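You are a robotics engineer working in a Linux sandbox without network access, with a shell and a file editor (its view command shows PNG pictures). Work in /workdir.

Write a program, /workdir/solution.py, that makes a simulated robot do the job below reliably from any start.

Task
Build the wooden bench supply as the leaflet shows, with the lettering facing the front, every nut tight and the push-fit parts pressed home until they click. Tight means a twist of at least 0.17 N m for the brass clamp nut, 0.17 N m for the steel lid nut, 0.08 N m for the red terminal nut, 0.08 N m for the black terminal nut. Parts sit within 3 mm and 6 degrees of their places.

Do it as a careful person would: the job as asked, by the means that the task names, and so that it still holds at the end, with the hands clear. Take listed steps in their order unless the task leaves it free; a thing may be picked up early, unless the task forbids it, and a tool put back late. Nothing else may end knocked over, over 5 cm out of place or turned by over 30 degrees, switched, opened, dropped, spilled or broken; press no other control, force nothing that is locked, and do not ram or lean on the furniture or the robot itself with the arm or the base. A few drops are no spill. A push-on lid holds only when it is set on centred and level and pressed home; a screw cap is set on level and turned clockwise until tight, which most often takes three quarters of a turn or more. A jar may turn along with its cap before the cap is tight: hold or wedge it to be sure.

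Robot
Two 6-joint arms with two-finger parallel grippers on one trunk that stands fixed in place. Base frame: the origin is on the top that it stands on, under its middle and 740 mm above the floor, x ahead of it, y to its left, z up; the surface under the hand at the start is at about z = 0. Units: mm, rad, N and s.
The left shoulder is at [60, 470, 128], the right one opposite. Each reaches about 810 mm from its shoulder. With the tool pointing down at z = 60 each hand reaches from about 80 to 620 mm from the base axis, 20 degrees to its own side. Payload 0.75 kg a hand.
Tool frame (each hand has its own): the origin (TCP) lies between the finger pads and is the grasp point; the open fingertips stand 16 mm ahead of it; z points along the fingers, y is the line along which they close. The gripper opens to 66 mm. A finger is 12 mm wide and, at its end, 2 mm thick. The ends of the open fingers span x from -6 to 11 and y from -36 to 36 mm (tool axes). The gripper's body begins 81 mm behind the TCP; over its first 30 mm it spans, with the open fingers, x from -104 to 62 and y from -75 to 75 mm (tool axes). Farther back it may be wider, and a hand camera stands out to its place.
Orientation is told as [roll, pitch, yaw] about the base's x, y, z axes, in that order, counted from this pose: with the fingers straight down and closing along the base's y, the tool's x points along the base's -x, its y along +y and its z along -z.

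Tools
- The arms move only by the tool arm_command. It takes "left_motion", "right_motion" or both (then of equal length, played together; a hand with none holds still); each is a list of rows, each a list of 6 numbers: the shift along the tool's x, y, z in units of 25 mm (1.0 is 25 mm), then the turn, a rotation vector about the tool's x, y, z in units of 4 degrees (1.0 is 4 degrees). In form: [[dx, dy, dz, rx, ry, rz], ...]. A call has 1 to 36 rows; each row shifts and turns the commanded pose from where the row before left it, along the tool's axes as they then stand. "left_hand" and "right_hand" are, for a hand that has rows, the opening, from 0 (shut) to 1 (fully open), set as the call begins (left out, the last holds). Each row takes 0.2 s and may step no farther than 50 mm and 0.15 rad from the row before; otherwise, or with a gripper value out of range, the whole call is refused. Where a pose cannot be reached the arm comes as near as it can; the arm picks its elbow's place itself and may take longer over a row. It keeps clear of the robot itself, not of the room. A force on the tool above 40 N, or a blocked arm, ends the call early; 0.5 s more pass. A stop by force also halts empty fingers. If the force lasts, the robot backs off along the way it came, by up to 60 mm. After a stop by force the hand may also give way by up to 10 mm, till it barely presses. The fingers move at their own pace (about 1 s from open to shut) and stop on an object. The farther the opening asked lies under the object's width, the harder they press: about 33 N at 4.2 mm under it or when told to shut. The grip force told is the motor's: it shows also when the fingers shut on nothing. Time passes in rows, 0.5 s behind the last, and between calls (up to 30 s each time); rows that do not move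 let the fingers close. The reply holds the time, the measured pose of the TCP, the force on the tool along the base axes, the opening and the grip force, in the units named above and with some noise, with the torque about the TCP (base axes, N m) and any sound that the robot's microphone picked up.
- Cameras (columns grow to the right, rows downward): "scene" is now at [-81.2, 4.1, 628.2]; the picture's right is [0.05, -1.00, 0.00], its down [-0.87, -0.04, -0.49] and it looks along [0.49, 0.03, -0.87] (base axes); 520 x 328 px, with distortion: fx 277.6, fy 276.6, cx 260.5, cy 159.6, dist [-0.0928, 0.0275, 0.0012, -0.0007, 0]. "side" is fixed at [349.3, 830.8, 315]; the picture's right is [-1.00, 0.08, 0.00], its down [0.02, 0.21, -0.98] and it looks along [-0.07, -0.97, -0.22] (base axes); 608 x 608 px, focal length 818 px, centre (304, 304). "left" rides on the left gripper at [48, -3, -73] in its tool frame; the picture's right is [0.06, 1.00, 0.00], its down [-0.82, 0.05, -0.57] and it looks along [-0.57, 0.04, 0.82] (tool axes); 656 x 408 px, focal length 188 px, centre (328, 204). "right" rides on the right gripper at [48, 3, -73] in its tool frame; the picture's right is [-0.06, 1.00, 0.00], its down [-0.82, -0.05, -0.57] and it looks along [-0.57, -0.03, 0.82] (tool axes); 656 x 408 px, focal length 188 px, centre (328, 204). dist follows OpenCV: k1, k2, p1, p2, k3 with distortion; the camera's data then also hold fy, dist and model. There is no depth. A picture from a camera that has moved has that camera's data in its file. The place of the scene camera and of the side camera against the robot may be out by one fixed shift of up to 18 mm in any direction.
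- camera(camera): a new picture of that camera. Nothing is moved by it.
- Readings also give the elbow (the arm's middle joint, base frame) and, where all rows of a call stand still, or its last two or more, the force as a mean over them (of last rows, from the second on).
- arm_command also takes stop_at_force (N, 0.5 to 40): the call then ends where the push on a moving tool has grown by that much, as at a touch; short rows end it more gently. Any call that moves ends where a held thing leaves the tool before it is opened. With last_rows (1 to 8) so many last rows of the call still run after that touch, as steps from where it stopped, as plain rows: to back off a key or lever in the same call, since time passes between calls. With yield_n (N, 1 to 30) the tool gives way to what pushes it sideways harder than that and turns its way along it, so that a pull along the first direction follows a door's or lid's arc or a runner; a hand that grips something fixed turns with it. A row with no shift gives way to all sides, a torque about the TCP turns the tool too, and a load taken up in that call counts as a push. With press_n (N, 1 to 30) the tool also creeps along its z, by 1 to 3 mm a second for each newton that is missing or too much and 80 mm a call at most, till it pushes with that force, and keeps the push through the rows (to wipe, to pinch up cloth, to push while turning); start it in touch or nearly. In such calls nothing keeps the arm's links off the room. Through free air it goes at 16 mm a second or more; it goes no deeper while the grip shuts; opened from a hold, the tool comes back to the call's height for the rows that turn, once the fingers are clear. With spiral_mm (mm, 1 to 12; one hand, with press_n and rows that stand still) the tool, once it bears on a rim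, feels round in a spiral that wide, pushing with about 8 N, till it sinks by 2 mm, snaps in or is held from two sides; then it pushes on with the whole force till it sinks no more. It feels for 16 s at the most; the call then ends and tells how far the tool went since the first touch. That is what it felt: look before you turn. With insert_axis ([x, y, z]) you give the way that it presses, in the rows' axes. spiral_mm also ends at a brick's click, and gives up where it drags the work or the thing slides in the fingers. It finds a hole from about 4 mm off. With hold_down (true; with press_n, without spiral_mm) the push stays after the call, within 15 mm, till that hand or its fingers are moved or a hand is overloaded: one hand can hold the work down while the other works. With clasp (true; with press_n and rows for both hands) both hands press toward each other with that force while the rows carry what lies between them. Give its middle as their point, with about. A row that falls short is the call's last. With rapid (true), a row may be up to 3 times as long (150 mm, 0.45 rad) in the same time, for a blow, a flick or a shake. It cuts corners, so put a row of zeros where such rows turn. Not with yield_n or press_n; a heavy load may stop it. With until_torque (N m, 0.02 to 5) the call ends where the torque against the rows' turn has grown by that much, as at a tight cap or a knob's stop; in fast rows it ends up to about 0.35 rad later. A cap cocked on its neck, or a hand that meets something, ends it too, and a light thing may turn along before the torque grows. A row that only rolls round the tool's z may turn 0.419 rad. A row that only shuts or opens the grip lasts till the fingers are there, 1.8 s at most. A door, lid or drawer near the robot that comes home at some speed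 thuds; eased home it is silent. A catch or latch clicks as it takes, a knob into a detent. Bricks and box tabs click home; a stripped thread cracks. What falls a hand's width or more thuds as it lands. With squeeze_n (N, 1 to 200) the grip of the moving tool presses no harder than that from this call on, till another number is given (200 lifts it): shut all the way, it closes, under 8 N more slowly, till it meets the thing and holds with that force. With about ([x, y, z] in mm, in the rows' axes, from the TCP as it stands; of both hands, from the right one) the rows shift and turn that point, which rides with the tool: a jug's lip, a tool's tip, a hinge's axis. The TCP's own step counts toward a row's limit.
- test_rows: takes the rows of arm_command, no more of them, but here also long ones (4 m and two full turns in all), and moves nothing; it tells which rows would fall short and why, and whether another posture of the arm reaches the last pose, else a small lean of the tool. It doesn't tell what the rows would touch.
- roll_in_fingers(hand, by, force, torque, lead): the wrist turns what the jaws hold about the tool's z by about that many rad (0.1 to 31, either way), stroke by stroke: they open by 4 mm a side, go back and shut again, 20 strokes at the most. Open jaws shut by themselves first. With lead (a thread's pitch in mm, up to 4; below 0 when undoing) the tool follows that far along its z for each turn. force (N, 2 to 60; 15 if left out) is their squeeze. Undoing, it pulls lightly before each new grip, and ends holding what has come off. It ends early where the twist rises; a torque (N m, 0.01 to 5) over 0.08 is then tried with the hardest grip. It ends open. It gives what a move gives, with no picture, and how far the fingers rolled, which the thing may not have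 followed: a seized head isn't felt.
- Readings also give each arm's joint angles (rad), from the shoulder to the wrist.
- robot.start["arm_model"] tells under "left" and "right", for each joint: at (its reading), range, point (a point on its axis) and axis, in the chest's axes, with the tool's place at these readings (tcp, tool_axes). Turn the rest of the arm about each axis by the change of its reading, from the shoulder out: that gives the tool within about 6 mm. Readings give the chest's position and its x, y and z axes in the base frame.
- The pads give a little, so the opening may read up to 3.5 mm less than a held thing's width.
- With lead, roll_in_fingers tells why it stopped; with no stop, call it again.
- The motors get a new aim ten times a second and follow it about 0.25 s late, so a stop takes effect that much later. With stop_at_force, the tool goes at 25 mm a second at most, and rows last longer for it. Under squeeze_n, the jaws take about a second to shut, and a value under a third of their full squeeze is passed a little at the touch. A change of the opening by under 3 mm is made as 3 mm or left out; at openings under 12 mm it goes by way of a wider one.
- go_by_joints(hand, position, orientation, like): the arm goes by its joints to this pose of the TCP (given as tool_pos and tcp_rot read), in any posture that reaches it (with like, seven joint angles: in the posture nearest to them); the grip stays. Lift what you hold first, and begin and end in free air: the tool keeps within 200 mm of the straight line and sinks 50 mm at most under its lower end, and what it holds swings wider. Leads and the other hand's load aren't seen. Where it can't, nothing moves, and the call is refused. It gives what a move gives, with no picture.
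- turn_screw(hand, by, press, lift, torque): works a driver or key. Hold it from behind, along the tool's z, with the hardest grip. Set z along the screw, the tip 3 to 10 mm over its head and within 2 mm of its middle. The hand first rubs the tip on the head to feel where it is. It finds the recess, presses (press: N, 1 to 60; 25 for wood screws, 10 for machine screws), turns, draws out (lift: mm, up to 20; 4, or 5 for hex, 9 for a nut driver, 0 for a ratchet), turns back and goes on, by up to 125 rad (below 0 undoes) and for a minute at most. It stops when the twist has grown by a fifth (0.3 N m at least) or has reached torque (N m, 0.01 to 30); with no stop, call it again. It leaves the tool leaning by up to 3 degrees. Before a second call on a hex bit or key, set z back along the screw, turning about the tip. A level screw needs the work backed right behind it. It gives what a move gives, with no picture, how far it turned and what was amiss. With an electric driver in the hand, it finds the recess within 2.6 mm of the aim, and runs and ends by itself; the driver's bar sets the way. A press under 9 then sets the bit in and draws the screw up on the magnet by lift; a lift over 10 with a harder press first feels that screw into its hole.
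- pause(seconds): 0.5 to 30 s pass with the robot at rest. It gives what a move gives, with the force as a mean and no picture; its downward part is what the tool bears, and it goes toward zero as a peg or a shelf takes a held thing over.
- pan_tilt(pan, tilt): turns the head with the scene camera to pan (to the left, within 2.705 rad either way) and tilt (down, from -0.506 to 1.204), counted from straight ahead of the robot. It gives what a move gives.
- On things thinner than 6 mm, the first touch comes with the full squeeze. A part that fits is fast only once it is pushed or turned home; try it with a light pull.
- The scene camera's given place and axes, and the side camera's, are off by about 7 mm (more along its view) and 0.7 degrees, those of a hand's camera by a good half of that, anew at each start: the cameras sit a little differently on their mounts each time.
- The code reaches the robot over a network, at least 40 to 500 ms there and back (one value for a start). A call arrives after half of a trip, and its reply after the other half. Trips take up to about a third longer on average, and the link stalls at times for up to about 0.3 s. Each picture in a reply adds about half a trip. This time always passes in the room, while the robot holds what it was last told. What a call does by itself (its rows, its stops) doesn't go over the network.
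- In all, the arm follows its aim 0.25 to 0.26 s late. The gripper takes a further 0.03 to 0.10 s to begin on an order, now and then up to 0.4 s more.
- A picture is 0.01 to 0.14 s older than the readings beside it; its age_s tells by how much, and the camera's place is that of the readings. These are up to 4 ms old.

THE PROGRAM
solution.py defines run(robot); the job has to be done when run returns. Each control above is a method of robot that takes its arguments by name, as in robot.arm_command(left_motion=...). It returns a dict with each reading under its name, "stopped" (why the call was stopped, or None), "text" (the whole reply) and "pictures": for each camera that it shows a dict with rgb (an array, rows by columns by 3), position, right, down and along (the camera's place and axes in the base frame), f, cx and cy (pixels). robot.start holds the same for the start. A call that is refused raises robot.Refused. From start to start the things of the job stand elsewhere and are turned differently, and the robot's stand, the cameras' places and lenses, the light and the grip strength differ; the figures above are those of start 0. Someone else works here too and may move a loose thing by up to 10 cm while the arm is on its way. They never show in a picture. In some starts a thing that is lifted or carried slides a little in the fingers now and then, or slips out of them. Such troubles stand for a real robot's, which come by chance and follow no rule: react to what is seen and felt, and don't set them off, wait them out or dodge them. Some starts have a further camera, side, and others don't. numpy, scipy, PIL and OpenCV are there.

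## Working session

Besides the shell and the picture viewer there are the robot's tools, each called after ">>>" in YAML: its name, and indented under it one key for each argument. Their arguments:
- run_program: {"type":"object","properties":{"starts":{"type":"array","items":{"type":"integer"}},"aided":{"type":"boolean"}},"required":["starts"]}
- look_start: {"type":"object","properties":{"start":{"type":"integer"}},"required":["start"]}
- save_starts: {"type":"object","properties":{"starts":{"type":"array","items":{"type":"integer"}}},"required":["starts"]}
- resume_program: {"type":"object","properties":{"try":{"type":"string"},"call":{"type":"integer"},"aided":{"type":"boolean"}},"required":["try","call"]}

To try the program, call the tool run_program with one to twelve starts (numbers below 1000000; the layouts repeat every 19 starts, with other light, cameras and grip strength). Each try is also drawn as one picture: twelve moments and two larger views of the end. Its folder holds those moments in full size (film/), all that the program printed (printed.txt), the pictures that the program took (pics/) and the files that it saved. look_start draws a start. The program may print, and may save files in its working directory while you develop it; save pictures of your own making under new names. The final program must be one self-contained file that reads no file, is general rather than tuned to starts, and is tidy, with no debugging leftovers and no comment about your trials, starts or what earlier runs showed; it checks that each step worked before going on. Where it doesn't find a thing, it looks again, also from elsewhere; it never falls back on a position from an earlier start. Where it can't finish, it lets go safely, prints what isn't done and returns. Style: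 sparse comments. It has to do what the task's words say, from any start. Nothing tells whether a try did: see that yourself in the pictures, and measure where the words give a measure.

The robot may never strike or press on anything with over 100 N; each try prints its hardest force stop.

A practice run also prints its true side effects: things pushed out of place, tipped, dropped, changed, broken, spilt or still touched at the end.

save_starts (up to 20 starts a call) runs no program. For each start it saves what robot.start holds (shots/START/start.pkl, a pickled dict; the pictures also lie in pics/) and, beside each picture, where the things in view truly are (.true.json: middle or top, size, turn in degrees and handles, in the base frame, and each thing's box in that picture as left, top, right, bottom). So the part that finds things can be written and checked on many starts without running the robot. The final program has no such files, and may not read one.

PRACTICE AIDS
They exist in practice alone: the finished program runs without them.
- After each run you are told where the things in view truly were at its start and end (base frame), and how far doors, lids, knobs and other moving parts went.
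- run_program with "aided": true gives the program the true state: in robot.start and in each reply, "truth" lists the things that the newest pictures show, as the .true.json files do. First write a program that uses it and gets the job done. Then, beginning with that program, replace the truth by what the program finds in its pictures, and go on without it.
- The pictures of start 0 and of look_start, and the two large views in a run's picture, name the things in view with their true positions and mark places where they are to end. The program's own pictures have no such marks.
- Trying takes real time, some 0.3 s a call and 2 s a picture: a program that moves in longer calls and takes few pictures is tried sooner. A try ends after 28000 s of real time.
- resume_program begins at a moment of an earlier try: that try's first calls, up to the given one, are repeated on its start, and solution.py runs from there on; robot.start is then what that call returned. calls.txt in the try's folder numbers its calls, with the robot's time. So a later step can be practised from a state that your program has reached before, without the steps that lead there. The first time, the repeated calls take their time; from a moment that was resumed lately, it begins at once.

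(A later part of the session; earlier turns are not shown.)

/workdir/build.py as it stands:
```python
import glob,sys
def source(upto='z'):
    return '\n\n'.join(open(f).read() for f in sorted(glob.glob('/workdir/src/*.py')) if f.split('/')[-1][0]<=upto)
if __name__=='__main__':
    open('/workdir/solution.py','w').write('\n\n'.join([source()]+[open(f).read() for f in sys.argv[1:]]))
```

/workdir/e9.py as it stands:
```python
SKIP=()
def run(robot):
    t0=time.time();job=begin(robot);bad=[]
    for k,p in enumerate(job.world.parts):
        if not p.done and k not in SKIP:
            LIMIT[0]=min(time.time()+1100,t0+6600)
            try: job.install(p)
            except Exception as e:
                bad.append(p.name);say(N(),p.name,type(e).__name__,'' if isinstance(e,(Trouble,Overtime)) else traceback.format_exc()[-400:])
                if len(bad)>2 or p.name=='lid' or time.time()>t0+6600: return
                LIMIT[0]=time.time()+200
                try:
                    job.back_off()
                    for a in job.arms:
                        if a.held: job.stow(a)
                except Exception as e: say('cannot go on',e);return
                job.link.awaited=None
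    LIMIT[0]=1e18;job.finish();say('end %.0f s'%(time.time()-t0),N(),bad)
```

```bash
cd /workdir; for f in e8.py e10.py e11.py; do echo "== $f"; head -c 2600 $f; done; grep -l "disc" e*.py t*.py; cat runs/040_start132/sum.txt | head -12
```

```text
== e8.py
ATTEMPTS=4
SKIP=range(1,6)
def run(robot):
    t0=time.time();job=begin(robot);m=re.search(r'start(\d+)',os.getcwd());n=int(m[1]) if m else int(robot.start['left_tool_pos'][0]*10)
    fails=0
    for k,p in enumerate(job.world.parts):
        if p.thin and n%2: p.drop=40
        if not p.done and k not in SKIP:
            LIMIT[0]=min(time.time()+900,t0+3300)
            try: job.install(p)
            except Exception as e:
                say(N(),p.name,type(e).__name__,'' if isinstance(e,(Trouble,Overtime)) else traceback.format_exc()[-400:]);STAT.clear();fails+=1
                if time.time()>t0+3200 or k in(0,3,8) or fails>2: return
                LIMIT[0]=1e18;job.link.awaited=None;job.finish()
    job.finish()
== e10.py
def tr2(job):
    r=job.link.robot;r.camera(camera='scene');U={t['name'][:7]:t for t in r.truth if 'disc' in t['name'] or 'board' in t['name']}
    if len(U)<2: return list(U)
    a,b=U['steel c'],U['green r'];return '%.1f'%norm(np.array(a['centre'])-b['centre']),a['tilt'],b['tilt']
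def rock_out(job,arm):
    save(job,'both');start=arm.pose;g=job.other(arm);g0=g.pose
    def rep(tag): note(N(),tag,'moved',g6(np.eye(4),inv(start)@arm.pose),'giver',g6(g0,g.pose)[:3],'F',(arm.get('ft_force')@arm.pose[:3,:3]).round(),'T',(arm.get('wrist_torque')@arm.pose[:3,:3]*100).round(),arm.get('finger_gap'),g.get('finger_gap'),tr2(job))
    rep('clasped')
    for k in(1,2): arm.line(backed(start,4*k),3.0,free=False);rep('pull')
    for k in range(2,14):
        arm.line(backed(start,min(4*k,12+2*k)-12)@spin(X,min(4*k,20)*(-1)**k)@shift(z=-12),3.0,free=False);rep('rock');job.link.picture(arm.hand)
    arm.line(backed(start,60),4.0);rep('out')
Job.rock_out=rock_out
def run(robot):
    job=begin(robot);LIMIT[0]=time.time()+900
    p=job.world.parts[1];say('wedged',job.world.wedged(p),(inv(job.world.part('board').pose)@p.pose)[:3,3] if p.local is not None else None)
    try:
        arm=job.take(p);say('held',arm.hand);job.stow(arm);job.take(p);say('taken from the table')
    except Exception as e: say(N(),type(e).__name__,e,'' if isinstance(e,(Trouble,Overtime)) else traceback.format_exc()[-400:])
== e11.py
def rows_to(arm,poses):
    P=[forward(arm.hand,arm.aim),*poses];D=[inv(A)@B for A,B in zip(P,P[1:])]
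    return [[*(d[:3,3]/25),*(rotvec(d)/(4*DEG))] for d in D]
def basemap(job):
    arm=job.arms[1];out=[];job.park(arm)
    for az,lean_,side,yaw,z in itertools.product((50,90),(-35,-15,0,15,35),(0,),(0,45,90,-45,-90),(16,40)):
        o=rot(Z*az*DEG)@X;R=rot(np.cross(Z,o)*lean_*DEG)@rot(Z*(az+yaw)*DEG)@DOWN
        P=[frame(np.r_[60,-470,z]+o*r,R) for r in(260,100)]
        try: r=job.link.robot.r.test_rows(right_motion=np.array(rows_to(arm,[raised(P[0],100),*P])).tolist())
        except Exception as e: r=dict(text=str(e))
        print(az,lean_,yaw,z,r['text'].replace('\n',' | ')[:300],file=open('base.txt','a'))
def yaw_now(job,arm,nut):
    job.link.picture(arm.hand);U=truths(nut);c=[t for t in job.link.robot.truth if t['name']==NAMES['case']]
    if not U: return None
    t=min(U,key=lambda t:norm(np.array(t['centre'])-nut.seated[:3,3]));return round(wrap(t['yaw']-c[0]['yaw']))
def tighten(job,arm,nut,drag):
    note('drag',drag,arm.drags)
    def rep(tag):
        tw=[arm.twist];F=arm.get('ft_force')
        for _ in range(2): job.link.call('pause',seconds=.5);tw.append(arm.twist)
        print(tag,'%.2f'%arm.rolled,'tw %.2f'%np.mean(tw),'y',yaw_now(job,arm,nut),'d%.1f'%norm((arm.pose[:3,3]-P0[0][:3,3])[:2]),F.round().astype(int),end='; ',file=open('tq.txt','a'))
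    P0=[arm.pose]
    def fresh(tag,roll,push=0):
        nut.attach(nut.host,nut.seat);arm.held=None;arm.relax();arm.roll(roll,gap=arm.hold.width+8);job.nut_height(arm,nut);job.regrip(arm,nut,arm.hold);arm.held=None;nut.attach(nut.host,nut.seat)
        arm.dip(0.5,push,gap=0) if push else (arm.grip(0),arm.relax())
        P0[0]=arm.pose;print('\n'+tag,end=' ',file=open('tq.txt','a'));rep('0')
    def steps(step,n):
        aim=arm.rolled
        for k in range(n):
            aim+=step;arm.roll(aim,abs(step),still=2);rep('')
            if norm((arm.pose[:3,3]-P0[0][:3,3])[:2])>3.5: break
    fresh('undo',0);steps(-.06,8)
    steps(.06,18)
    fresh('undo',0);steps(-.04,12)
    for roll in(0,-2.6):
        fresh('quick',roll);steps(.3,3)
        fresh('quick',roll);steps(.3,1)
        fresh('slow',roll);steps(.04,8)
        fresh('slow pushed',roll,6);steps(.04,8)
        fresh('undo',0);steps(-.04,10)
    raise Overtime()
Job.tighten=tighten
def run(robot):
    job=begin(robot);LIMIT[0]=time.time()+1500
    try: job.install(next(p for p in job.world.parts if not p.done))
    except Overtime: pass
    LIMIT[0]=1e18
    for a in job.arms: a.held=None;a.relax();a.grip(40)
    for a in job.e10.py
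e3.py
#166 transformer  true 0 0 -0 yaw - tilt 0 103s
#232 disc TROUBLE no grip was found for the disc
#260 disc TROUBLE no grip was found for the disc
#286 disc TROUBLE no grip was found for the disc
#294 disc TROUBLE no grip was found for the disc
#302 disc TROUBLE no grip was found for the disc
#310 disc TROUBLE no grip was found for the disc
#318 disc TROUBLE no grip was found for the disc
#432 brass nut TROUBLE the case was not seen where it had been
#455 brass nut TROUBLE the left arm was stopped on its way
#470 brass nut TROUBLE the brass nut slipped out of the fingers
#527 brass nut TROUBLE the brass nut was not found
```

```bash
cd /workdir; grep -l "rock moved\|pull moved" runs/*/notes.txt; for f in $(grep -l "rock moved\|pull moved" runs/*/notes.txt); do echo $f; grep "moved\|fetch" $f | cut -c1-170 | head -24; done
```

```text
runs/037_start89/notes.txt
runs/037_start96/notes.txt
runs/037_start89/notes.txt
#113 fetch board left True lean 1 [ 0.7 -0.6  1.   1.2  0.1  0.6]
#123 clasped moved [0. 0. 0. 0. 0. 0.] giver [0. 0. 0.] F [ 2.  5. -4.] T [ -0. -15. -11.] 1.4 15.1 ('33.7', 53, 50)
#125 pull moved [-1.2  0.7 -1.9 -0.4  0.  -0.2] giver [-2.4 -1.2  0.2] F [-1. -3.  3.] T [ 11.  -6. -15.] 1.4 15.1 ('32.8', 53, 50)
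#127 pull moved [-2.1  1.3 -3.7 -0.6 -0.1 -0. ] giver [-4.1 -2.   0.6] F [-1. -2.  4.] T [ 13.  -8. -10.] 1.4 15.1 ('32.8', 53, 50)
#129 rock moved [-1.8  3.1 -3.   7.  -0.1  0.3] giver [-3.7 -1.9  0.6] F [-2. -5.  4.] T [-34.  -5.  -5.] 2.0 15.1 ('33.0', 50, 48)
#132 rock moved [ -2.9  -1.2  -8.3 -12.3  -0.2   0.1] giver [-6.8 -4.2  2. ] F [0. 7. 3.] T [34. -1. -2.] 2.8 15.1 ('32.6', 53, 50)
#135 rock moved [-2.9  5.5 -9.2 15.1 -0.   0.6] giver [-7.3 -4.9  2.7] F [-4. -3.  7.] T [-37.   3.   6.] 3.4 15.1 ('33.7', 50, 47)
#138 rock moved [ -2.   -3.  -15.  -20.1  -0.3  -0.1] giver [-9.4 -6.6  5.4] F [-0.  6.  6.] T [45. -1.  0.] 3.9 15.4 ('32.9', 56, 53)
#141 rock moved [ -2.8   6.  -15.2  19.   -0.1   0.3] giver [-9.8 -6.7  5.4] F [-5. -4. 11.] T [-33.  -5.   6.] 3.9 15.1 ('33.0', 51, 48)
#144 rock moved [ -2.7  -1.9 -19.2 -20.5  -0.3  -0.1] giver [-11.   -7.9   6.6] F [-2.  7.  8.] T [36. -2. -5.] 3.4 15.1 ('33.0', 54, 51)
#147 rock moved [ -2.8   6.6 -19.2  19.    0.    0.3] giver [-10.1  -7.2   6.6] F [-4. -3. 12.] T [-30.   0.   2.] 3.1 15.1 ('34.0', 51, 49)
#150 rock moved [ -3.   -1.9 -23.2 -20.4  -0.2  -0.2] giver [-12.   -8.6   7.4] F [-1.  5.  7.] T [28.  2. -8.] 2.8 15.1 ('33.0', 53, 50)
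#153 rock moved [ -3.3   6.9 -23.3  18.8  -0.2   0.2] giver [-11.   -8.    7.2] F [-5. -3. 12.] T [-21.   1.   0.] 2.5 15.1 ('33.0', 52, 49)
runs/037_start96/notes.txt
#114 fetch board left True lean 2 [ 0.  -0.2 -0.1  0.3 -1.  -0.1]
#127 clasped moved [0. 0. 0. 0. 0. 0.] giver [0. 0. 0.] F [-3.  0.  0.] T [16.  9.  5.] 1.4 14.8 ('20.5', 50, 48)
#129 pull moved [ 1.4  0.1 -0.7 -0.1  0.3  0.1] giver [-1.3 -1.1  0. ] F [-3.  1.  5.] T [ 15. -14.   1.] 1.3 14.8 ('20.5', 50, 48)
#131 pull moved [ 2.1  0.6 -1.9 -0.2  0.7  0.1] giver [-1.9 -2.   0.8] F [-6.  3.  8.] T [ 16. -16.   8.] 1.4 14.8 ('20.5', 50, 49)
#133 rock moved [ 3.5  4.  -4.2  7.4  0.4 -0.1] giver [-3.6 -3.   1.3] F [ 2. -1.  4.] T [-29. -18.  10.] 1.4 14.9 ('19.7', 53, 52)
#136 rock moved [  4.5   0.4  -5.6 -12.    0.8  -0.9] giver [-5.1 -4.6  3. ] F [-1.  2.  6.] T [ 40. -12.  -7.] 3.2 14.9 ('21.0', 50, 49)
#139 rock moved [ 5.7  7.6 -9.3 15.4  0.8 -0.3] giver [-6.1 -6.4  3.9] F [ 4. -1.  4.] T [-45.  -5.  12.] 2.0 15.1 ('19.7', 56, 55)
```

```bash
cd /workdir; for r in 032_start39 033_start51 036_start77; do echo == $r; cat runs/$r/printed.txt | head -12 | cut -c1-200; grep -v "hold\|track" runs/$r/notes.txt | sed -n 1,200p | grep -i -A14 "disc\|board" | cut -c1-170 | head -34; done; grep -n -i "wedg\|hub" src_ctx1[012]/*.py | head -20
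```

```text
== 032_start39
missing [] {'left': 150.0, 'right': np.float64(40.0)}
late /workdir/runs/032_start39
While fitting the back panel: the back panel is not on its seat.
   ! case moved [ 5. 11.  8.] by call 289
   ! case moved [ 4. 10.  6.] by call 311
While fitting the back panel: the back panel did not go home.
While fitting the back panel: the back panel did not come between the fingers.
#329 back panel Trouble 
Not done: disc, brass nut, board, heat sink, capacitor, back panel, front panel, lid, lid nut, lid nut, outlet, voltmeter, switch, red nut, black nut, knob.
While fitting the lid: the case was not seen where it had been.
While fitting the lid: the case was not seen where it had been.
While fitting the lid nut: the lid nut slipped out of the fingers.
== 033_start51
#123 transformer TypeError %.0f %.0f %.0f yaw %s tilt %s'%(*d,'-' if p.turns is ANY_TURN else round(wrap(t['yaw']-c[0]['yaw'])),t['tilt'])+(' h%.0f'%np.diff(t['foot_top_z'])[0])*p.thin
                                                                                                                                 ~~~~~~~~~~~~~~~~~~~~~~~~~~~~~~~~~~~~~~^~~~~~~
TypeError: can't multiply sequence by non-int of type 'numpy.bool'

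== 036_start77
#235 disc Trouble 
#147  measure board True 0.73 [ 0.4  0.1  0.   0.4 -0.1 -0.1]
#157 fetch board left True lean 2 [ 0.6 -0.4 -1.3  0.3 -0.1  0. ]
#164   close_in(4) [-368.2  138.3  -17.6    0.8    0.   -91.7]
#165      dip 5.0 2 [-368.1  138.2  -17.8] [-10.   2.  32.] 
#168 put_down done
#173  measure disc False -0.23 [0. 0. 0. 0. 0. 0.]
#173 fetch disc left False lean 2 
#184 find done
#184 TROUBLE no grip was found for the disc
#192 find done
#192 TROUBLE no grip was found for the disc
#200 find done
#200 TROUBLE no grip was found for the disc
#208 find done
#208 TROUBLE no grip was found for the disc
#216 find done
#216 TROUBLE no grip was found for the disc
#224 find done
#224 TROUBLE no grip was found for the disc
#232 find done
#232 TROUBLE no grip was found for the disc
src_ctx10/f_find.py:129:    """A wedge that holds the leaning leaflet, from the white sheet at the far side of the mat."""
src_ctx10/j_world.py:73:    def wedged(self, part):
src_ctx10/j_world.py:74:        """Whether this is the disc, with the board's edge caught on its hub."""
src_ctx10/l_hands.py:260:    def unwedge(self, disc, board, leeway):
src_ctx10/l_hands.py:264:            raise Trouble('the disc is wedged in the board')
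src_ctx10/l_hands.py:297:            elif self.world.wedged(part):
src_ctx10/l_hands.py:298:                self.unwedge(part, self.world.part('board'), leeway)
src_ctx11/f_find.py:129:    """A wedge that holds the leaning leaflet, from the white sheet at the far side of the mat."""
src_ctx11/j_world.py:73:    def wedged(self, part):
src_ctx11/j_world.py:74:        """Whether this is the disc, with the board's edge caught on its hub."""
src_ctx11/l_hands.py:264:    def unwedge(self, disc, board, leeway):
src_ctx11/l_hands.py:268:            raise Trouble('the disc is wedged in the board')
src_ctx11/l_hands.py:301:            elif self.world.wedged(part):
src_ctx11/l_hands.py:302:                self.unwedge(part, self.world.part('board'), leeway)
src_ctx12/f_find.py:129:    """A wedge that holds the leaning leaflet, from the white sheet at the far side of the mat."""
```

```bash
cd /workdir; rm -f resume.txt; python3 build.py xdev.py xskill.py e9.py; python3 -c "import ast;ast.parse(open('solution.py').read())"
```

```text
(no output)
```

>>> run_program:
  starts: [190,192,195,196,197,198,199,200,201,204,206,207]
  aided: true

```text
start 190: the program ran to its end; ended at 2673 s after 1560 calls; force stops 0; side effects: none; picture: runs/043_start190/film.png
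truly, at the start (base frame, mm): plywood supply case middle [278.0, -5.0, 46.0], turned -94.0 degrees; ring transformer middle [138.0, 317.0, 15.0], turned -79.0 degrees; steel clamp disc middle [223.0, 221.0, 18.0], turned -90.0 degrees; green regulator board middle [450.0, 2.0, 17.0], turned 12.0 degrees; cream front panel middle [433.0, 194.0, 36.0], turned -90.0 degrees; black back panel middle [478.0, 194.0, 36.0], turned -90.0 degrees; plywood supply lid middle [360.0, -185.0, 17.0], turned -91.0 degrees; brass clamp nut middle [314.0, 103.0, 8.0], turned -92.0 degrees; blue smoothing capacitor middle [403.0, 278.0, 11.0], turned 75.0 degrees; finned heat sink middle [302.0, 275.0, 9.0], turned -49.0 degrees; steel lid nut middle [459.0, 71.0, 8.0], turned -81.0 degrees; steel lid nut middle [416.0, -30.0, 8.0], turned -125.0 degrees; black panel voltmeter middle [363.0, -355.0, 12.0], turned -114.0 degrees; red rocker switch middle [273.0, -322.0, 8.0], turned 151.0 degrees; blue charging outlet middle [154.0, -74.0, 8.0], turned -158.0 degrees; white voltage knob middle [150.0, -363.0, 9.0], turned 122.0 degrees
truly, at the end (base frame, mm): plywood supply case middle [278.0, -3.0, 46.0], turned -92.0 degrees; ring transformer middle [320.0, -5.0, 28.0], turned -82.0 degrees; steel clamp disc middle [320.0, -5.0, 45.0], turned -133.0 degrees; green regulator board middle [242.0, -1.0, 28.0], turned -92.0 degrees; cream front panel middle [199.0, 0.0, 42.0], turned -92.0 degrees; black back panel middle [357.0, -6.0, 42.0], turned -92.0 degrees; plywood supply lid middle [277.0, -2.0, 89.0], turned -92.0 degrees; brass clamp nut middle [320.0, -5.0, 55.0], turned 76.0 degrees; blue smoothing capacitor middle [243.0, 21.0, 35.0], turned -93.0 degrees; finned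 heat sink middle [241.0, -25.0, 35.0], turned -92.0 degrees; steel lid nut middle [342.0, 48.0, 86.0], turned 34.0 degrees; steel lid nut middle [338.0, -59.0, 85.0], turned 24.0 degrees; black panel voltmeter middle [267.0, 34.0, 76.0], turned -92.0 degrees; red rocker switch middle [263.0, -46.0, 78.0], turned -92.0 degrees; blue charging outlet middle [265.0, -10.0, 77.0], turned 88.0 degrees; white voltage knob middle [217.0, -44.0, 89.0], turned 149.0 degrees
end 3952 s #1560 []

start 192: the program ran to its end; ended at 3156 s after 1794 calls; force stops 0; side effects: none; picture: runs/043_start192/film.png
truly, at the start (base frame, mm): plywood supply case middle [335.0, -59.0, 46.0], turned -89.0 degrees; ring transformer middle [138.0, -23.0, 15.0], turned -125.0 degrees; steel clamp disc middle [273.0, 171.0, 18.0], turned -90.0 degrees; green regulator board middle [379.0, 262.0, 8.0], turned 98.0 degrees; cream front panel middle [483.0, 143.0, 36.0], turned -90.0 degrees; black back panel middle [528.0, 143.0, 36.0], turned -90.0 degrees; plywood supply lid middle [439.0, -287.0, 17.0], turned 134.0 degrees; brass clamp nut middle [321.0, 53.0, 8.0], turned -92.0 degrees; blue smoothing capacitor middle [220.0, 227.0, 11.0], turned 53.0 degrees; finned heat sink middle [416.0, 58.0, 9.0], turned 179.0 degrees; steel lid nut middle [469.0, -116.0, 8.0], turned 95.0 degrees; steel lid nut middle [494.0, -26.0, 8.0], turned 37.0 degrees; black panel voltmeter middle [138.0, -154.0, 12.0], turned 170.0 degrees; red rocker switch middle [84.0, -257.0, 8.0], turned 71.0 degrees; blue charging outlet middle [155.0, -213.0, 8.0], turned -60.0 degrees; white voltage knob middle [525.0, -109.0, 9.0], turned -29.0 degrees
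truly, at the end (base frame, mm): plywood supply case middle [325.0, -84.0, 46.0], turned -98.0 degrees; ring transformer middle [366.0, -90.0, 28.0], turned -152.0 degrees; steel clamp disc middle [367.0, -90.0, 45.0], turned -117.0 degrees; green regulator board middle [289.0, -79.0, 28.0], turned -98.0 degrees; cream front panel middle [247.0, -73.0, 42.0], turned -98.0 degrees; black back panel middle [403.0, -95.0, 42.0], turned -98.0 degrees; plywood supply lid middle [325.0, -85.0, 89.0], turned -98.0 degrees; brass clamp nut middle [367.0, -90.0, 55.0], turned 86.0 degrees; blue smoothing capacitor middle [292.0, -57.0, 35.0], turned -98.0 degrees; finned heat sink middle [286.0, -103.0, 35.0], turned -98.0 degrees; steel lid nut middle [379.0, -146.0, 86.0], turned -156.0 degrees; steel lid nut middle [394.0, -39.0, 86.0], turned -52.0 degrees; black panel voltmeter middle [319.0, -47.0, 76.0], turned -99.0 degrees; red rocker switch middle [307.0, -126.0, 78.0], turned -98.0 degrees; blue charging outlet middle [312.0, -91.0, 77.0], turned -98.0 degrees; white voltage knob middle [262.0, -119.0, 89.0], turned -7.0 degrees
end 4176 s #1794 []

start 195: the program ran to its end; ended at 2970 s after 1493 calls; force stops 0; side effects: none; picture: runs/043_start195/film.png
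truly, at the start (base frame, mm): plywood supply case middle [266.0, -36.0, 46.0], turned -88.0 degrees; ring transformer middle [121.0, 315.0, 15.0], turned -114.0 degrees; steel clamp disc middle [235.0, 213.0, 18.0], turned -91.0 degrees; green regulator board middle [125.0, 198.0, 8.0], turned -2.0 degrees; cream front panel middle [445.0, 181.0, 36.0], turned -91.0 degrees; black back panel middle [490.0, 180.0, 36.0], turned -91.0 degrees; plywood supply lid middle [396.0, -236.0, 17.0], turned -91.0 degrees; brass clamp nut middle [345.0, 82.0, 8.0], turned -170.0 degrees; blue smoothing capacitor middle [483.0, -25.0, 11.0], turned -45.0 degrees; finned heat sink middle [387.0, 287.0, 9.0], turned 76.0 degrees; steel lid nut middle [458.0, 61.0, 8.0], turned 24.0 degrees; steel lid nut middle [434.0, -91.0, 8.0], turned 120.0 degrees; black panel voltmeter middle [160.0, -356.0, 12.0], turned 1.0 degrees; red rocker switch middle [132.0, -79.0, 8.0], turned -154.0 degrees; blue charging outlet middle [256.0, -358.0, 8.0], turned 1.0 degrees; white voltage knob middle [426.0, 15.0, 9.0], turned -159.0 degrees
truly, at the end (base frame, mm): plywood supply case middle [261.0, -32.0, 46.0], turned -86.0 degrees; ring transformer middle [303.0, -29.0, 28.0], turned 143.0 degrees; steel clamp disc middle [303.0, -29.0, 45.0], turned -91.0 degrees; green regulator board middle [226.0, -34.0, 28.0], turned -86.0 degrees; cream front panel middle [183.0, -38.0, 42.0], turned -86.0 degrees; black back panel middle [340.0, -26.0, 42.0], turned -86.0 degrees; plywood supply lid middle [262.0, -32.0, 89.0], turned -85.0 degrees; brass clamp nut middle [303.0, -29.0, 55.0], turned 10.0 degrees; blue smoothing capacitor middle [224.0, -12.0, 35.0], turned -85.0 degrees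; finned heat sink middle [228.0, -58.0, 35.0], turned -86.0 degrees; steel lid nut middle [327.0, -81.0, 86.0], turned 25.0 degrees; steel lid nut middle [319.0, 27.0, 86.0], turned -70.0 degrees; black panel voltmeter middle [246.0, 3.0, 76.0], turned -85.0 degrees; red rocker switch middle [254.0, -77.0, 78.0], turned -85.0 degrees; blue charging outlet middle [250.0, -41.0, 77.0], turned 95.0 degrees; white voltage knob middle [208.0, -81.0, 89.0], turned 179.0 degrees
end 4099 s #1493 []

start 196: the program ran to its end; ended at 2628 s after 1654 calls; force stops 0; side effects: none; picture: runs/043_start196/film.png
truly, at the start (base frame, mm): plywood supply case middle [355.0, -65.0, 46.0], turned -95.0 degrees; ring transformer middle [182.0, 78.0, 15.0], turned -131.0 degrees; steel clamp disc middle [268.0, 190.0, 18.0], turned -91.0 degrees; green regulator board middle [424.0, 268.0, 11.0], turned -97.0 degrees; cream front panel middle [478.0, 159.0, 36.0], turned -91.0 degrees; black back panel middle [523.0, 158.0, 36.0], turned -91.0 degrees; plywood supply lid middle [385.0, -293.0, 17.0], turned -179.0 degrees; brass clamp nut middle [229.0, -16.0, 8.0], turned -72.0 degrees; blue smoothing capacitor middle [293.0, 259.0, 11.0], turned -127.0 degrees; finned heat sink middle [273.0, 104.0, 9.0], turned -40.0 degrees; steel lid nut middle [484.0, -79.0, 8.0], turned 9.0 degrees; steel lid nut middle [531.0, -51.0, 8.0], turned -76.0 degrees; black panel voltmeter middle [148.0, -199.0, 12.0], turned 113.0 degrees; red rocker switch middle [437.0, -441.0, 8.0], turned 96.0 degrees; blue charging outlet middle [239.0, -245.0, 8.0], turned -151.0 degrees; white voltage knob middle [89.0, -215.0, 9.0], turned 84.0 degrees
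truly, at the end (base frame, mm): plywood supply case middle [334.0, -84.0, 46.0], turned -101.0 degrees; ring transformer middle [376.0, -93.0, 28.0], turned -156.0 degrees; steel clamp disc middle [375.0, -93.0, 45.0], turned 112.0 degrees; green regulator board middle [298.0, -78.0, 28.0], turned -101.0 degrees; cream front panel middle [256.0, -70.0, 42.0], turned -101.0 degrees; black back panel middle [411.0, -99.0, 42.0], turned 79.0 degrees; plywood supply lid middle [333.0, -84.0, 89.0], turned -101.0 degrees; brass clamp nut middle [375.0, -92.0, 55.0], turned 84.0 degrees; blue smoothing capacitor middle [302.0, -56.0, 35.0], turned -101.0 degrees; finned heat sink middle [294.0, -101.0, 35.0], turned -101.0 degrees; steel lid nut middle [384.0, -149.0, 86.0], turned 155.0 degrees; steel lid nut middle [405.0, -43.0, 86.0], turned 89.0 degrees; black panel voltmeter middle [328.0, -46.0, 76.0], turned -101.0 degrees; red rocker switch middle [313.0, -125.0, 78.0], turned -101.0 degrees; blue charging outlet middle [320.0, -90.0, 77.0], turned -100.0 degrees; white voltage knob middle [268.0, -116.0, 89.0], turned 73.0 degrees
end 3684 s #1654 []

start 197: the program ran to its end; ended at 2371 s after 1438 calls; force stops 0; side effects: none; picture: runs/043_start197/film.png
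truly, at the start (base frame, mm): plywood supply case middle [301.0, -66.0, 46.0], turned -89.0 degrees; ring transformer middle [153.0, 69.0, 15.0], turned -88.0 degrees; steel clamp disc middle [245.0, 185.0, 18.0], turned -87.0 degrees; green regulator board middle [130.0, 174.0, 8.0], turned -130.0 degrees; cream front panel middle [456.0, 170.0, 36.0], turned -87.0 degrees; black back panel middle [501.0, 173.0, 36.0], turned -87.0 degrees; plywood supply lid middle [396.0, -333.0, 17.0], turned -88.0 degrees; brass clamp nut middle [238.0, 64.0, 8.0], turned 22.0 degrees; blue smoothing capacitor middle [191.0, 267.0, 11.0], turned -45.0 degrees; finned heat sink middle [259.0, 234.0, 9.0], turned 3.0 degrees; steel lid nut middle [384.0, 40.0, 8.0], turned 89.0 degrees; steel lid nut middle [375.0, -204.0, 8.0], turned -78.0 degrees; black panel voltmeter middle [227.0, -265.0, 12.0], turned 16.0 degrees; red rocker switch middle [305.0, -218.0, 8.0], turned -47.0 degrees; blue charging outlet middle [115.0, -353.0, 8.0], turned 114.0 degrees; white voltage knob middle [54.0, -68.0, 9.0], turned -142.0 degrees
truly, at the end (base frame, mm): plywood supply case middle [304.0, -67.0, 46.0], turned -89.0 degrees; ring transformer middle [345.0, -66.0, 28.0], turned -98.0 degrees; steel clamp disc middle [345.0, -66.0, 45.0], turned -97.0 degrees; green regulator board middle [268.0, -67.0, 28.0], turned -89.0 degrees; cream front panel middle [225.0, -67.0, 42.0], turned -89.0 degrees; black back panel middle [383.0, -66.0, 42.0], turned -89.0 degrees; plywood supply lid middle [305.0, -67.0, 89.0], turned -89.0 degrees; brass clamp nut middle [346.0, -66.0, 55.0], turned 146.0 degrees; blue smoothing capacitor middle [267.0, -45.0, 35.0], turned -89.0 degrees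; finned heat sink middle [268.0, -91.0, 35.0], turned -90.0 degrees; steel lid nut middle [366.0, -120.0, 86.0], turned -124.0 degrees; steel lid nut middle [365.0, -12.0, 86.0], turned 73.0 degrees; black panel voltmeter middle [292.0, -31.0, 76.0], turned -90.0 degrees; red rocker switch middle [293.0, -111.0, 78.0], turned -89.0 degrees; blue charging outlet middle [115.0, -353.0, 8.0], turned 114.0 degrees; white voltage knob middle [247.0, -112.0, 89.0], turned -37.0 degrees
#991 outlet Trouble 
end 3286 s #1438 ['outlet']

start 198: the program ran to its end; ended at 2301 s after 1397 calls; force stops 0; side effects: none; picture: runs/043_start198/film.png
truly, at the start (base frame, mm): plywood supply case middle [190.0, -74.0, 46.0], turned 90.0 degrees; ring transformer middle [109.0, 58.0, 15.0], turned -107.0 degrees; steel clamp disc middle [203.0, 164.0, 18.0], turned -89.0 degrees; green regulator board middle [325.0, 120.0, 24.0], turned 155.0 degrees; cream front panel middle [413.0, 141.0, 36.0], turned -89.0 degrees; black back panel middle [458.0, 142.0, 36.0], turned -89.0 degrees; plywood supply lid middle [372.0, -378.0, 17.0], turned 164.0 degrees; brass clamp nut middle [276.0, 33.0, 8.0], turned -116.0 degrees; blue smoothing capacitor middle [551.0, 118.0, 11.0], turned 32.0 degrees; finned heat sink middle [218.0, 265.0, 9.0], turned 122.0 degrees; steel lid nut middle [346.0, -92.0, 8.0], turned 100.0 degrees; steel lid nut middle [427.0, -154.0, 8.0], turned 115.0 degrees; black panel voltmeter middle [231.0, -440.0, 12.0], turned 20.0 degrees; red rocker switch middle [253.0, -232.0, 8.0], turned 82.0 degrees; blue charging outlet middle [106.0, -325.0, 8.0], turned -74.0 degrees; white voltage knob middle [34.0, -273.0, 9.0],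 turned -63.0 degrees
truly, at the end (base frame, mm): plywood supply case middle [190.0, -76.0, 46.0], turned 91.0 degrees; ring transformer middle [148.0, -77.0, 28.0], turned -121.0 degrees; steel clamp disc middle [148.0, -75.0, 45.0], turned -110.0 degrees; green regulator board middle [226.0, -75.0, 28.0], turned 90.0 degrees; cream front panel middle [269.0, -74.0, 42.0], turned 91.0 degrees; black back panel middle [111.0, -77.0, 42.0], turned -89.0 degrees; plywood supply lid middle [191.0, -76.0, 89.0], turned 91.0 degrees; brass clamp nut middle [148.0, -76.0, 55.0], turned 38.0 degrees; blue smoothing capacitor middle [226.0, -97.0, 35.0], turned 92.0 degrees; finned heat sink middle [226.0, -51.0, 35.0], turned 91.0 degrees; steel lid nut middle [129.0, -130.0, 86.0], turned -104.0 degrees; steel lid nut middle [128.0, -22.0, 86.0], turned -80.0 degrees; black panel voltmeter middle [204.0, -112.0, 76.0], turned 91.0 degrees; red rocker switch middle [203.0, -32.0, 78.0], turned 91.0 degrees; blue charging outlet middle [203.0, -68.0, 77.0], turned -89.0 degrees; white voltage knob middle [249.0, -31.0, 89.0], turned -91.0 degrees
end 3371 s #1397 []

start 199: the program ran to its end; ended at 2825 s after 1734 calls; force stops 0; side effects: none; picture: runs/043_start199/film.png
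truly, at the start (base frame, mm): plywood supply case middle [207.0, -68.0, 46.0], turned -84.0 degrees; ring transformer middle [103.0, 79.0, 15.0], turned -63.0 degrees; steel clamp disc middle [179.0, 214.0, 18.0], turned -89.0 degrees; green regulator board middle [123.0, 252.0, 8.0], turned -113.0 degrees; cream front panel middle [390.0, 191.0, 36.0], turned -89.0 degrees; black back panel middle [435.0, 192.0, 36.0], turned -89.0 degrees; plywood supply lid middle [372.0, -276.0, 17.0], turned -177.0 degrees; brass clamp nut middle [205.0, 73.0, 8.0], turned -174.0 degrees; blue smoothing capacitor middle [448.0, 38.0, 11.0], turned 92.0 degrees; finned heat sink middle [349.0, 39.0, 9.0], turned -113.0 degrees; steel lid nut middle [420.0, -48.0, 8.0], turned -125.0 degrees; steel lid nut middle [407.0, -108.0, 8.0], turned -73.0 degrees; black panel voltmeter middle [195.0, -245.0, 12.0], turned -142.0 degrees; red rocker switch middle [331.0, -127.0, 8.0], turned 117.0 degrees; blue charging outlet middle [257.0, -336.0, 8.0], turned -112.0 degrees; white voltage knob middle [56.0, -216.0, 9.0], turned -131.0 degrees
truly, at the end (base frame, mm): plywood supply case middle [207.0, -65.0, 46.0], turned -84.0 degrees; ring transformer middle [248.0, -60.0, 28.0], turned -87.0 degrees; steel clamp disc middle [249.0, -60.0, 45.0], turned -104.0 degrees; green regulator board middle [171.0, -69.0, 28.0], turned -84.0 degrees; cream front panel middle [128.0, -74.0, 42.0], turned -84.0 degrees; black back panel middle [285.0, -56.0, 42.0], turned -84.0 degrees; plywood supply lid middle [207.0, -64.0, 89.0], turned -84.0 degrees; brass clamp nut middle [249.0, -60.0, 55.0], turned -45.0 degrees; blue smoothing capacitor middle [169.0, -47.0, 35.0], turned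 -84.0 degrees; finned heat sink middle [174.0, -93.0, 35.0], turned -84.0 degrees; steel lid nut middle [274.0, -112.0, 86.0], turned 67.0 degrees; steel lid nut middle [263.0, -4.0, 86.0], turned 110.0 degrees; black panel voltmeter middle [191.0, -30.0, 76.0], turned -84.0 degrees; red rocker switch middle [200.0, -109.0, 78.0], turned 96.0 degrees; blue charging outlet middle [196.0, -73.0, 77.0], turned 96.0 degrees; white voltage knob middle [154.0, -114.0, 89.0], turned -153.0 degrees
end 3970 s #1734 []

start 200: the program ran to its end; ended at 2549 s after 1553 calls; force stops 0; side effects: none; picture: runs/043_start200/film.png
truly, at the start (base frame, mm): plywood supply case middle [295.0, -56.0, 46.0], turned -97.0 degrees; ring transformer middle [230.0, 90.0, 15.0], turned -85.0 degrees; steel clamp disc middle [273.0, 171.0, 18.0], turned -90.0 degrees; green regulator board middle [599.0, 181.0, 8.0], turned 110.0 degrees; cream front panel middle [483.0, 144.0, 36.0], turned -90.0 degrees; black back panel middle [528.0, 144.0, 36.0], turned -90.0 degrees; plywood supply lid middle [411.0, -384.0, 17.0], turned 13.0 degrees; brass clamp nut middle [446.0, 18.0, 8.0], turned -82.0 degrees; blue smoothing capacitor middle [195.0, 233.0, 11.0], turned -38.0 degrees; finned heat sink middle [482.0, 251.0, 9.0], turned -35.0 degrees; steel lid nut middle [507.0, 34.0, 8.0], turned 66.0 degrees; steel lid nut middle [454.0, -214.0, 8.0], turned -163.0 degrees; black panel voltmeter middle [512.0, -94.0, 12.0], turned -14.0 degrees; red rocker switch middle [179.0, -315.0, 8.0], turned -7.0 degrees; blue charging outlet middle [343.0, -232.0, 8.0], turned 48.0 degrees; white voltage knob middle [284.0, -210.0, 9.0], turned -128.0 degrees
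truly, at the end (base frame, mm): plywood supply case middle [295.0, -56.0, 46.0], turned -95.0 degrees; ring transformer middle [337.0, -61.0, 28.0], turned -86.0 degrees; steel clamp disc middle [337.0, -59.0, 45.0], turned -102.0 degrees; green regulator board middle [259.0, -53.0, 28.0], turned -95.0 degrees; cream front panel middle [217.0, -49.0, 42.0], turned -95.0 degrees; black back panel middle [374.0, -63.0, 42.0], turned -95.0 degrees; plywood supply lid middle [295.0, -56.0, 89.0], turned -95.0 degrees; brass clamp nut middle [337.0, -60.0, 55.0], turned -9.0 degrees; blue smoothing capacitor middle [261.0, -31.0, 35.0], turned -95.0 degrees; finned heat sink middle [257.0, -77.0, 35.0], turned -96.0 degrees; steel lid nut middle [362.0, -8.0, 86.0], turned 167.0 degrees; steel lid nut middle [352.0, -116.0, 86.0], turned -24.0 degrees; black panel voltmeter middle [286.0, -19.0, 76.0], turned -95.0 degrees; red rocker switch middle [280.0, -99.0, 78.0], turned -95.0 degrees; blue charging outlet middle [283.0, -63.0, 77.0], turned -94.0 degrees; white voltage knob middle [234.0, -95.0, 89.0], turned -103.0 degrees
end 3669 s #1553 []

start 201: the program ran to its end; ended at 2745 s after 1510 calls; force stops 0; side effects: none; picture: runs/043_start201/film.png
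truly, at the start (base frame, mm): plywood supply case middle [194.0, -85.0, 46.0], turned -70.0 degrees; ring transformer middle [214.0, 277.0, 15.0], turned -62.0 degrees; steel clamp disc middle [173.0, 171.0, 18.0], turned -90.0 degrees; green regulator board middle [494.0, 175.0, 8.0], turned 64.0 degrees; cream front panel middle [383.0, 143.0, 36.0], turned -90.0 degrees; black back panel middle [428.0, 143.0, 36.0], turned -90.0 degrees; plywood supply lid middle [360.0, -334.0, 17.0], turned 16.0 degrees; brass clamp nut middle [227.0, 51.0, 8.0], turned 148.0 degrees; blue smoothing capacitor middle [441.0, -68.0, 11.0], turned 109.0 degrees; finned heat sink middle [78.0, 146.0, 9.0], turned -33.0 degrees; steel lid nut middle [382.0, 0.0, 8.0], turned 33.0 degrees; steel lid nut middle [363.0, -127.0, 8.0], turned 24.0 degrees; black panel voltmeter middle [430.0, -5.0, 12.0], turned 88.0 degrees; red rocker switch middle [353.0, -191.0, 8.0], turned -40.0 degrees; blue charging outlet middle [109.0, -218.0, 8.0], turned -141.0 degrees; white voltage knob middle [330.0, 17.0, 9.0], turned -4.0 degrees
truly, at the end (base frame, mm): plywood supply case middle [192.0, -80.0, 46.0], turned -70.0 degrees; ring transformer middle [232.0, -65.0, 28.0], turned -90.0 degrees; steel clamp disc middle [232.0, -66.0, 45.0], turned -85.0 degrees; green regulator board middle [159.0, -92.0, 28.0], turned -71.0 degrees; cream front panel middle [118.0, -107.0, 42.0], turned -71.0 degrees; black back panel middle [267.0, -54.0, 42.0], turned -70.0 degrees; plywood supply lid middle [193.0, -82.0, 89.0], turned -70.0 degrees; brass clamp nut middle [232.0, -66.0, 55.0], turned 81.0 degrees; blue smoothing capacitor middle [151.0, -72.0, 35.0], turned -71.0 degrees; finned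 heat sink middle [167.0, -115.0, 35.0], turned -71.0 degrees; steel lid nut middle [232.0, -8.0, 86.0], turned 165.0 degrees; steel lid nut middle [269.0, -110.0, 86.0], turned 167.0 degrees; black panel voltmeter middle [169.0, -52.0, 76.0], turned -70.0 degrees; red rocker switch middle [197.0, -127.0, 78.0], turned -69.0 degrees; blue charging outlet middle [184.0, -93.0, 77.0], turned -70.0 degrees; white voltage knob middle [153.0, -143.0, 89.0], turned 2.0 degrees
end 3888 s #1510 []

start 204: the program ran to its end; ended at 2495 s after 1454 calls; force stops 0; side effects: none; picture: runs/043_start204/film.png
truly, at the start (base frame, mm): plywood supply case middle [319.0, -47.0, 46.0], turned -89.0 degrees; ring transformer middle [92.0, 66.0, 15.0], turned 101.0 degrees; steel clamp disc middle [278.0, 173.0, 18.0], turned -88.0 degrees; green regulator board middle [366.0, 157.0, 24.0], turned 171.0 degrees; cream front panel middle [489.0, 153.0, 36.0], turned -88.0 degrees; black back panel middle [534.0, 155.0, 36.0], turned -88.0 degrees; plywood supply lid middle [415.0, -243.0, 17.0], turned 96.0 degrees; brass clamp nut middle [320.0, 57.0, 8.0], turned -89.0 degrees; blue smoothing capacitor middle [331.0, 247.0, 11.0], turned 72.0 degrees; finned heat sink middle [507.0, -22.0, 9.0], turned 132.0 degrees; steel lid nut middle [447.0, -23.0, 8.0], turned -66.0 degrees; steel lid nut middle [496.0, -111.0, 8.0], turned 19.0 degrees; black panel voltmeter middle [444.0, -387.0, 12.0], turned 152.0 degrees; red rocker switch middle [177.0, -116.0, 8.0], turned 163.0 degrees; blue charging outlet middle [257.0, -192.0, 8.0], turned -30.0 degrees; white voltage knob middle [220.0, -431.0, 9.0], turned -85.0 degrees
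truly, at the end (base frame, mm): plywood supply case middle [298.0, -36.0, 46.0], turned -89.0 degrees; ring transformer middle [340.0, -36.0, 28.0], turned 87.0 degrees; steel clamp disc middle [340.0, -35.0, 45.0], turned -94.0 degrees; green regulator board middle [263.0, -37.0, 28.0], turned -89.0 degrees; cream front panel middle [219.0, -38.0, 42.0], turned -89.0 degrees; black back panel middle [377.0, -34.0, 42.0], turned -89.0 degrees; plywood supply lid middle [297.0, -36.0, 89.0], turned -89.0 degrees; brass clamp nut middle [340.0, -35.0, 55.0], turned -89.0 degrees; blue smoothing capacitor middle [262.0, -15.0, 35.0], turned -89.0 degrees; finned heat sink middle [263.0, -61.0, 35.0], turned -88.0 degrees; steel lid nut middle [359.0, 19.0, 86.0], turned 150.0 degrees; steel lid nut middle [361.0, -89.0, 86.0], turned 137.0 degrees; black panel voltmeter middle [285.0, -1.0, 76.0], turned -89.0 degrees; red rocker switch middle [286.0, -81.0, 78.0], turned -89.0 degrees; blue charging outlet middle [286.0, -45.0, 77.0], turned 91.0 degrees; white voltage knob middle [240.0, -82.0, 89.0], turned -39.0 degrees
end 3488 s #1454 []

start 206: the program ran to its end; ended at 3389 s after 1801 calls; force stops 0; side effects: none; picture: runs/043_start206/film.png
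truly, at the start (base frame, mm): plywood supply case middle [296.0, -12.0, 46.0], turned -88.0 degrees; ring transformer middle [148.0, 286.0, 15.0], turned -91.0 degrees; steel clamp disc middle [223.0, 221.0, 18.0], turned -90.0 degrees; green regulator board middle [553.0, 250.0, 8.0], turned 43.0 degrees; cream front panel middle [433.0, 194.0, 36.0], turned -90.0 degrees; black back panel middle [478.0, 194.0, 36.0], turned -90.0 degrees; plywood supply lid middle [384.0, -369.0, 17.0], turned -107.0 degrees; brass clamp nut middle [308.0, 103.0, 8.0], turned -83.0 degrees; blue smoothing capacitor middle [337.0, 175.0, 17.0], turned 70.0 degrees; finned heat sink middle [308.0, -143.0, 9.0], turned 106.0 degrees; steel lid nut middle [443.0, 28.0, 8.0], turned -139.0 degrees; steel lid nut middle [415.0, -27.0, 8.0], turned -109.0 degrees; black panel voltmeter middle [441.0, -123.0, 12.0], turned 162.0 degrees; red rocker switch middle [74.0, -68.0, 8.0], turned -76.0 degrees; blue charging outlet middle [134.0, -81.0, 8.0], turned -152.0 degrees; white voltage knob middle [306.0, -198.0, 9.0], turned -67.0 degrees
truly, at the end (base frame, mm): plywood supply case middle [310.0, -30.0, 46.0], turned -76.0 degrees; ring transformer middle [351.0, -19.0, 28.0], turned -76.0 degrees; steel clamp disc middle [351.0, -20.0, 45.0], turned -89.0 degrees; green regulator board middle [275.0, -38.0, 28.0], turned -76.0 degrees; cream front panel middle [233.0, -49.0, 42.0], turned -77.0 degrees; black back panel middle [387.0, -11.0, 42.0], turned -76.0 degrees; plywood supply lid middle [310.0, -30.0, 89.0], turned -77.0 degrees; brass clamp nut middle [351.0, -20.0, 55.0], turned 99.0 degrees; blue smoothing capacitor middle [269.0, -17.0, 35.0], turned -77.0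 degrees; steel lid nut middle [383.0, -68.0, 86.0], turned -172.0 degrees; steel lid nut middle [415.0, -27.0, 8.0], turned -109.0 degrees; black panel voltmeter middle [290.0, 3.0, 76.0], turned -77.0 degrees; red rocker switch middle [308.0, -75.0, 78.0], turned -77.0 degrees; blue charging outlet middle [300.0, -40.0, 77.0], turned 103.0 degrees; white voltage knob middle [263.0, -85.0, 89.0], turned -54.0 degrees; red terminal nut middle [243.0, 4.0, 91.0], turned 94.0 degrees
#1119 lid nut Trouble 
end 4180 s #1801 ['lid nut']

start 207: the program ran to its end; ended at 1290 s after 797 calls; force stops 8, the hardest at 56 N; side effects: ws can is still touched; ws rack is still touched; picture: runs/043_start207/film.png
truly, at the start (base frame, mm): plywood supply case middle [326.0, 30.0, 46.0], turned -81.0 degrees; ring transformer middle [218.0, 173.0, 15.0], turned -109.0 degrees; steel clamp disc middle [273.0, 271.0, 18.0], turned -90.0 degrees; green regulator board middle [329.0, 364.0, 8.0], turned 136.0 degrees; cream front panel middle [483.0, 244.0, 36.0], turned -90.0 degrees; black back panel middle [528.0, 244.0, 36.0], turned -90.0 degrees; plywood supply lid middle [443.0, -164.0, 17.0], turned -90.0 degrees; brass clamp nut middle [376.0, 149.0, 8.0], turned -88.0 degrees; blue smoothing capacitor middle [398.0, 322.0, 11.0], turned 95.0 degrees; finned heat sink middle [451.0, 230.0, 15.0], turned -5.0 degrees; steel lid nut middle [462.0, 109.0, 8.0], turned 24.0 degrees; steel lid nut middle [525.0, -16.0, 8.0], turned 62.0 degrees; black panel voltmeter middle [279.0, -326.0, 12.0], turned 149.0 degrees; red rocker switch middle [219.0, -162.0, 8.0], turned -31.0 degrees; blue charging outlet middle [529.0, 41.0, 8.0], turned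 -127.0 degrees; white voltage knob middle [112.0, -218.0, 9.0], turned 31.0 degrees
truly, at the end (base frame, mm): plywood supply case middle [314.0, 4.0, 46.0], turned -68.0 degrees; ring transformer middle [353.0, 19.0, 28.0], turned -89.0 degrees; steel clamp disc middle [353.0, 20.0, 45.0], turned -92.0 degrees; green regulator board middle [280.0, -10.0, 28.0], turned -68.0 degrees; cream front panel middle [482.0, 233.0, 36.0], turned -91.0 degrees; black back panel middle [531.0, 234.0, 36.0], turned -91.0 degrees; plywood supply lid middle [443.0, -164.0, 17.0], turned -90.0 degrees; brass clamp nut middle [353.0, 20.0, 55.0], turned 99.0 degrees; blue smoothing capacitor middle [402.0, 316.0, 77.0], turned 94.0 degrees; finned heat sink middle [289.0, -32.0, 35.0], turned -68.0 degrees; steel lid nut middle [462.0, 109.0, 8.0], turned 24.0 degrees; steel lid nut middle [525.0, -16.0, 8.0], turned 62.0 degrees; black panel voltmeter middle [279.0, -326.0, 12.0], turned 149.0 degrees; red rocker switch middle [219.0, -162.0, 8.0], turned -31.0 degrees; blue charging outlet middle [529.0, 41.0, 8.0], turned -127.0 degrees; white voltage knob middle [112.0, -218.0, 9.0], turned 31.0 degrees
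#794 capacitor Trouble 
cannot go on the left arm met something
```

```bash
cd /workdir; for s in 197 206 207; do echo "== $s"; cat runs/043_start$s/sum.txt | cut -c1-130; done; grep -h "TROUBLE" runs/043_start{190,192,195,196,198,199,200,201,204}/sum.txt -H | cut -c1-140; grep "switch" runs/043_start199/sum.txt
```

```text
== 197
#155 transformer  true 0 0 -0 yaw - tilt 0 109s
#190 disc  true 0 0 -0 yaw - tilt 0 63s
#318 brass nut  true -1 0 -0 yaw - tilt 0 338s stroke8
#362 board  true -0 -0 1 yaw 0 tilt 2 78s
#410 heat sink snap true 0 -0 -0 yaw 0 tilt 0 72s
#466 capacitor snap true -1 -0 -0 yaw 0 tilt 0 99s probe2
#543 back panel  true 1 0 0 yaw 0 tilt 0 h60 174s probe2 press1
#641 front panel  true 1 -0 0 yaw 0 tilt 0 h60 220s probe2 press1
#675 lid  true 0 -0 0 yaw 0 tilt 0 37s
#794 lid nut  true 0 -0 0 yaw - tilt 0 305s stroke6
#932 lid nut  true -1 0 0 yaw - tilt 0 345s fetch2 put_down1 stroke6
#936 outlet TROUBLE the right arm was stopped on its way
#943 outlet TROUBLE the right arm was stopped on its way
#950 outlet TROUBLE the right arm was stopped on its way
#957 outlet TROUBLE the right arm was stopped on its way
#964 outlet TROUBLE the right arm was stopped on its way
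#971 outlet TROUBLE the right arm was stopped on its way
#978 outlet TROUBLE the right arm was stopped on its way
#985 outlet TROUBLE the right arm was stopped on its way
#988 outlet TROUBLE the outlet did not come free
#1027 voltmeter snap true 0 1 1 yaw 0 tilt 0 79s fetch9
#1107 switch snap true 1 1 -0 yaw 0 tilt 0 120s fetch3 put_down2
#1267 red nut   412s fetch2 put_down1 stroke8
#1402 black nut   425s stroke8
#1434 knob snap true -0 0 1 yaw - tilt 0 70s
== 206
#161 transformer  true 0 -1 -0 yaw - tilt 0 104s press1
#209 disc  true 0 0 -0 yaw - tilt 0 122s probe2
#341 brass nut  true 0 0 -0 yaw - tilt 0 388s stroke8
#434 board TROUBLE the board is not on its seat
#476 board TROUBLE the case was not seen where it had been
#530 board  true -0 0 0 yaw 0 tilt 1 400s fetch3 probe6 find1 find_case1 put_down1
#607 heat sink snap true -0 -0 -0 yaw 0 tilt 0 119s fetch2 put_down1
#682 capacitor snap true -0 0 -0 yaw 0 tilt 0 181s probe4
#750 back panel  true -0 0 1 yaw 0 tilt 1 h62 209s press1
#814 front panel  true -0 0 0 yaw 0 tilt 0 h60 173s press1
#848 lid  true -1 0 1 yaw 0 tilt 0 49s
#848 lid nut TROUBLE no grip was found for the lid nut
#862 lid nut TROUBLE no grip was found for the lid nut
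#876 lid nut TROUBLE no grip was found for the lid nut
#890 lid nut TROUBLE no grip was found for the lid nut
#904 lid nut TROUBLE no grip was found for the lid nut
#918 lid nut TROUBLE no grip was found for the lid nut
#984 lid nut TROUBLE no grip was found for the lid nut
#1050 lid nut TROUBLE no grip was found for the lid nut
#1116 lid nut TROUBLE no grip was found for the lid nut
#1308 lid nut  true -0 0 0 yaw - tilt 0 483s find8 fetch2 put_down1 probe2 stroke6
#1373 outlet snap true -1 1 1 yaw -180 tilt 0 112s fetch2 put_down1
#1412 voltmeter snap true -1 -0 1 yaw -1 tilt 0 83s
#1502 switch snap true -1 -1 -0 yaw -1 tilt 0 160s fetch3 put_down2
#1633 red nut   426s stroke8
#1762 black nut   467s stroke8
#1797 knob snap true -2 -1 1 yaw - tilt 0 77s
== 207
#157 transformer TROUBLE the transformer stood beside its place
#205 transformer  true 1 -1 -0 yaw - tilt 0 178s probe2 press1
#244 disc TROUBLE the disc slipped out of the fingers
#318 disc  true 1 -1 -0 yaw - tilt 0 172s fetch2 find1
#449 brass nut  true 1 0 -0 yaw - tilt 0 349s stroke8
#524 board  true -0 -0 1 yaw -1 tilt 2 127s press1
#616 heat sink snap true 0 -1 -0 yaw 0 tilt 0 112s fetch2 put_down1
#672 capacitor TROUBLE the capacitor was not found
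#765 capacitor TROUBLE the capacitor is held the wrong way up
runs/043_start190/sum.txt:#151 disc TROUBLE the disc slipped out of the fingers
runs/043_start192/sum.txt:#1258 red nut TROUBLE no grip was found for the red nut
runs/043_start192/sum.txt:#1328 red nut TROUBLE no grip was found for the red nut
runs/043_start192/sum.txt:#1398 red nut TROUBLE no grip was found for the red nut
runs/043_start198/sum.txt:#1114 red nut TROUBLE no grip was found for the red nut
runs/043_start199/sum.txt:#690 lid nut TROUBLE no grip was found for the lid nut
runs/043_start199/sum.txt:#748 lid nut TROUBLE the lid nut did not come between the fingers
runs/043_start199/sum.txt:#816 lid nut TROUBLE no grip was found for the lid nut
runs/043_start199/sum.txt:#835 lid nut TROUBLE no grip was found for the lid nut
runs/043_start199/sum.txt:#875 lid nut TROUBLE the lid nut did not come free
runs/043_start199/sum.txt:#1334 switch TROUBLE no grip was found for the switch
runs/043_start200/sum.txt:#1117 switch TROUBLE the right arm was stopped on its way
runs/043_start200/sum.txt:#1124 switch TROUBLE the right arm was stopped on its way
runs/043_start201/sum.txt:#289 board TROUBLE no grip was found for the board
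#1334 switch TROUBLE no grip was found for the switch
#1409 switch snap true -1 0 0 yaw -180 tilt 0 108s fetch3 find1 put_down1
```

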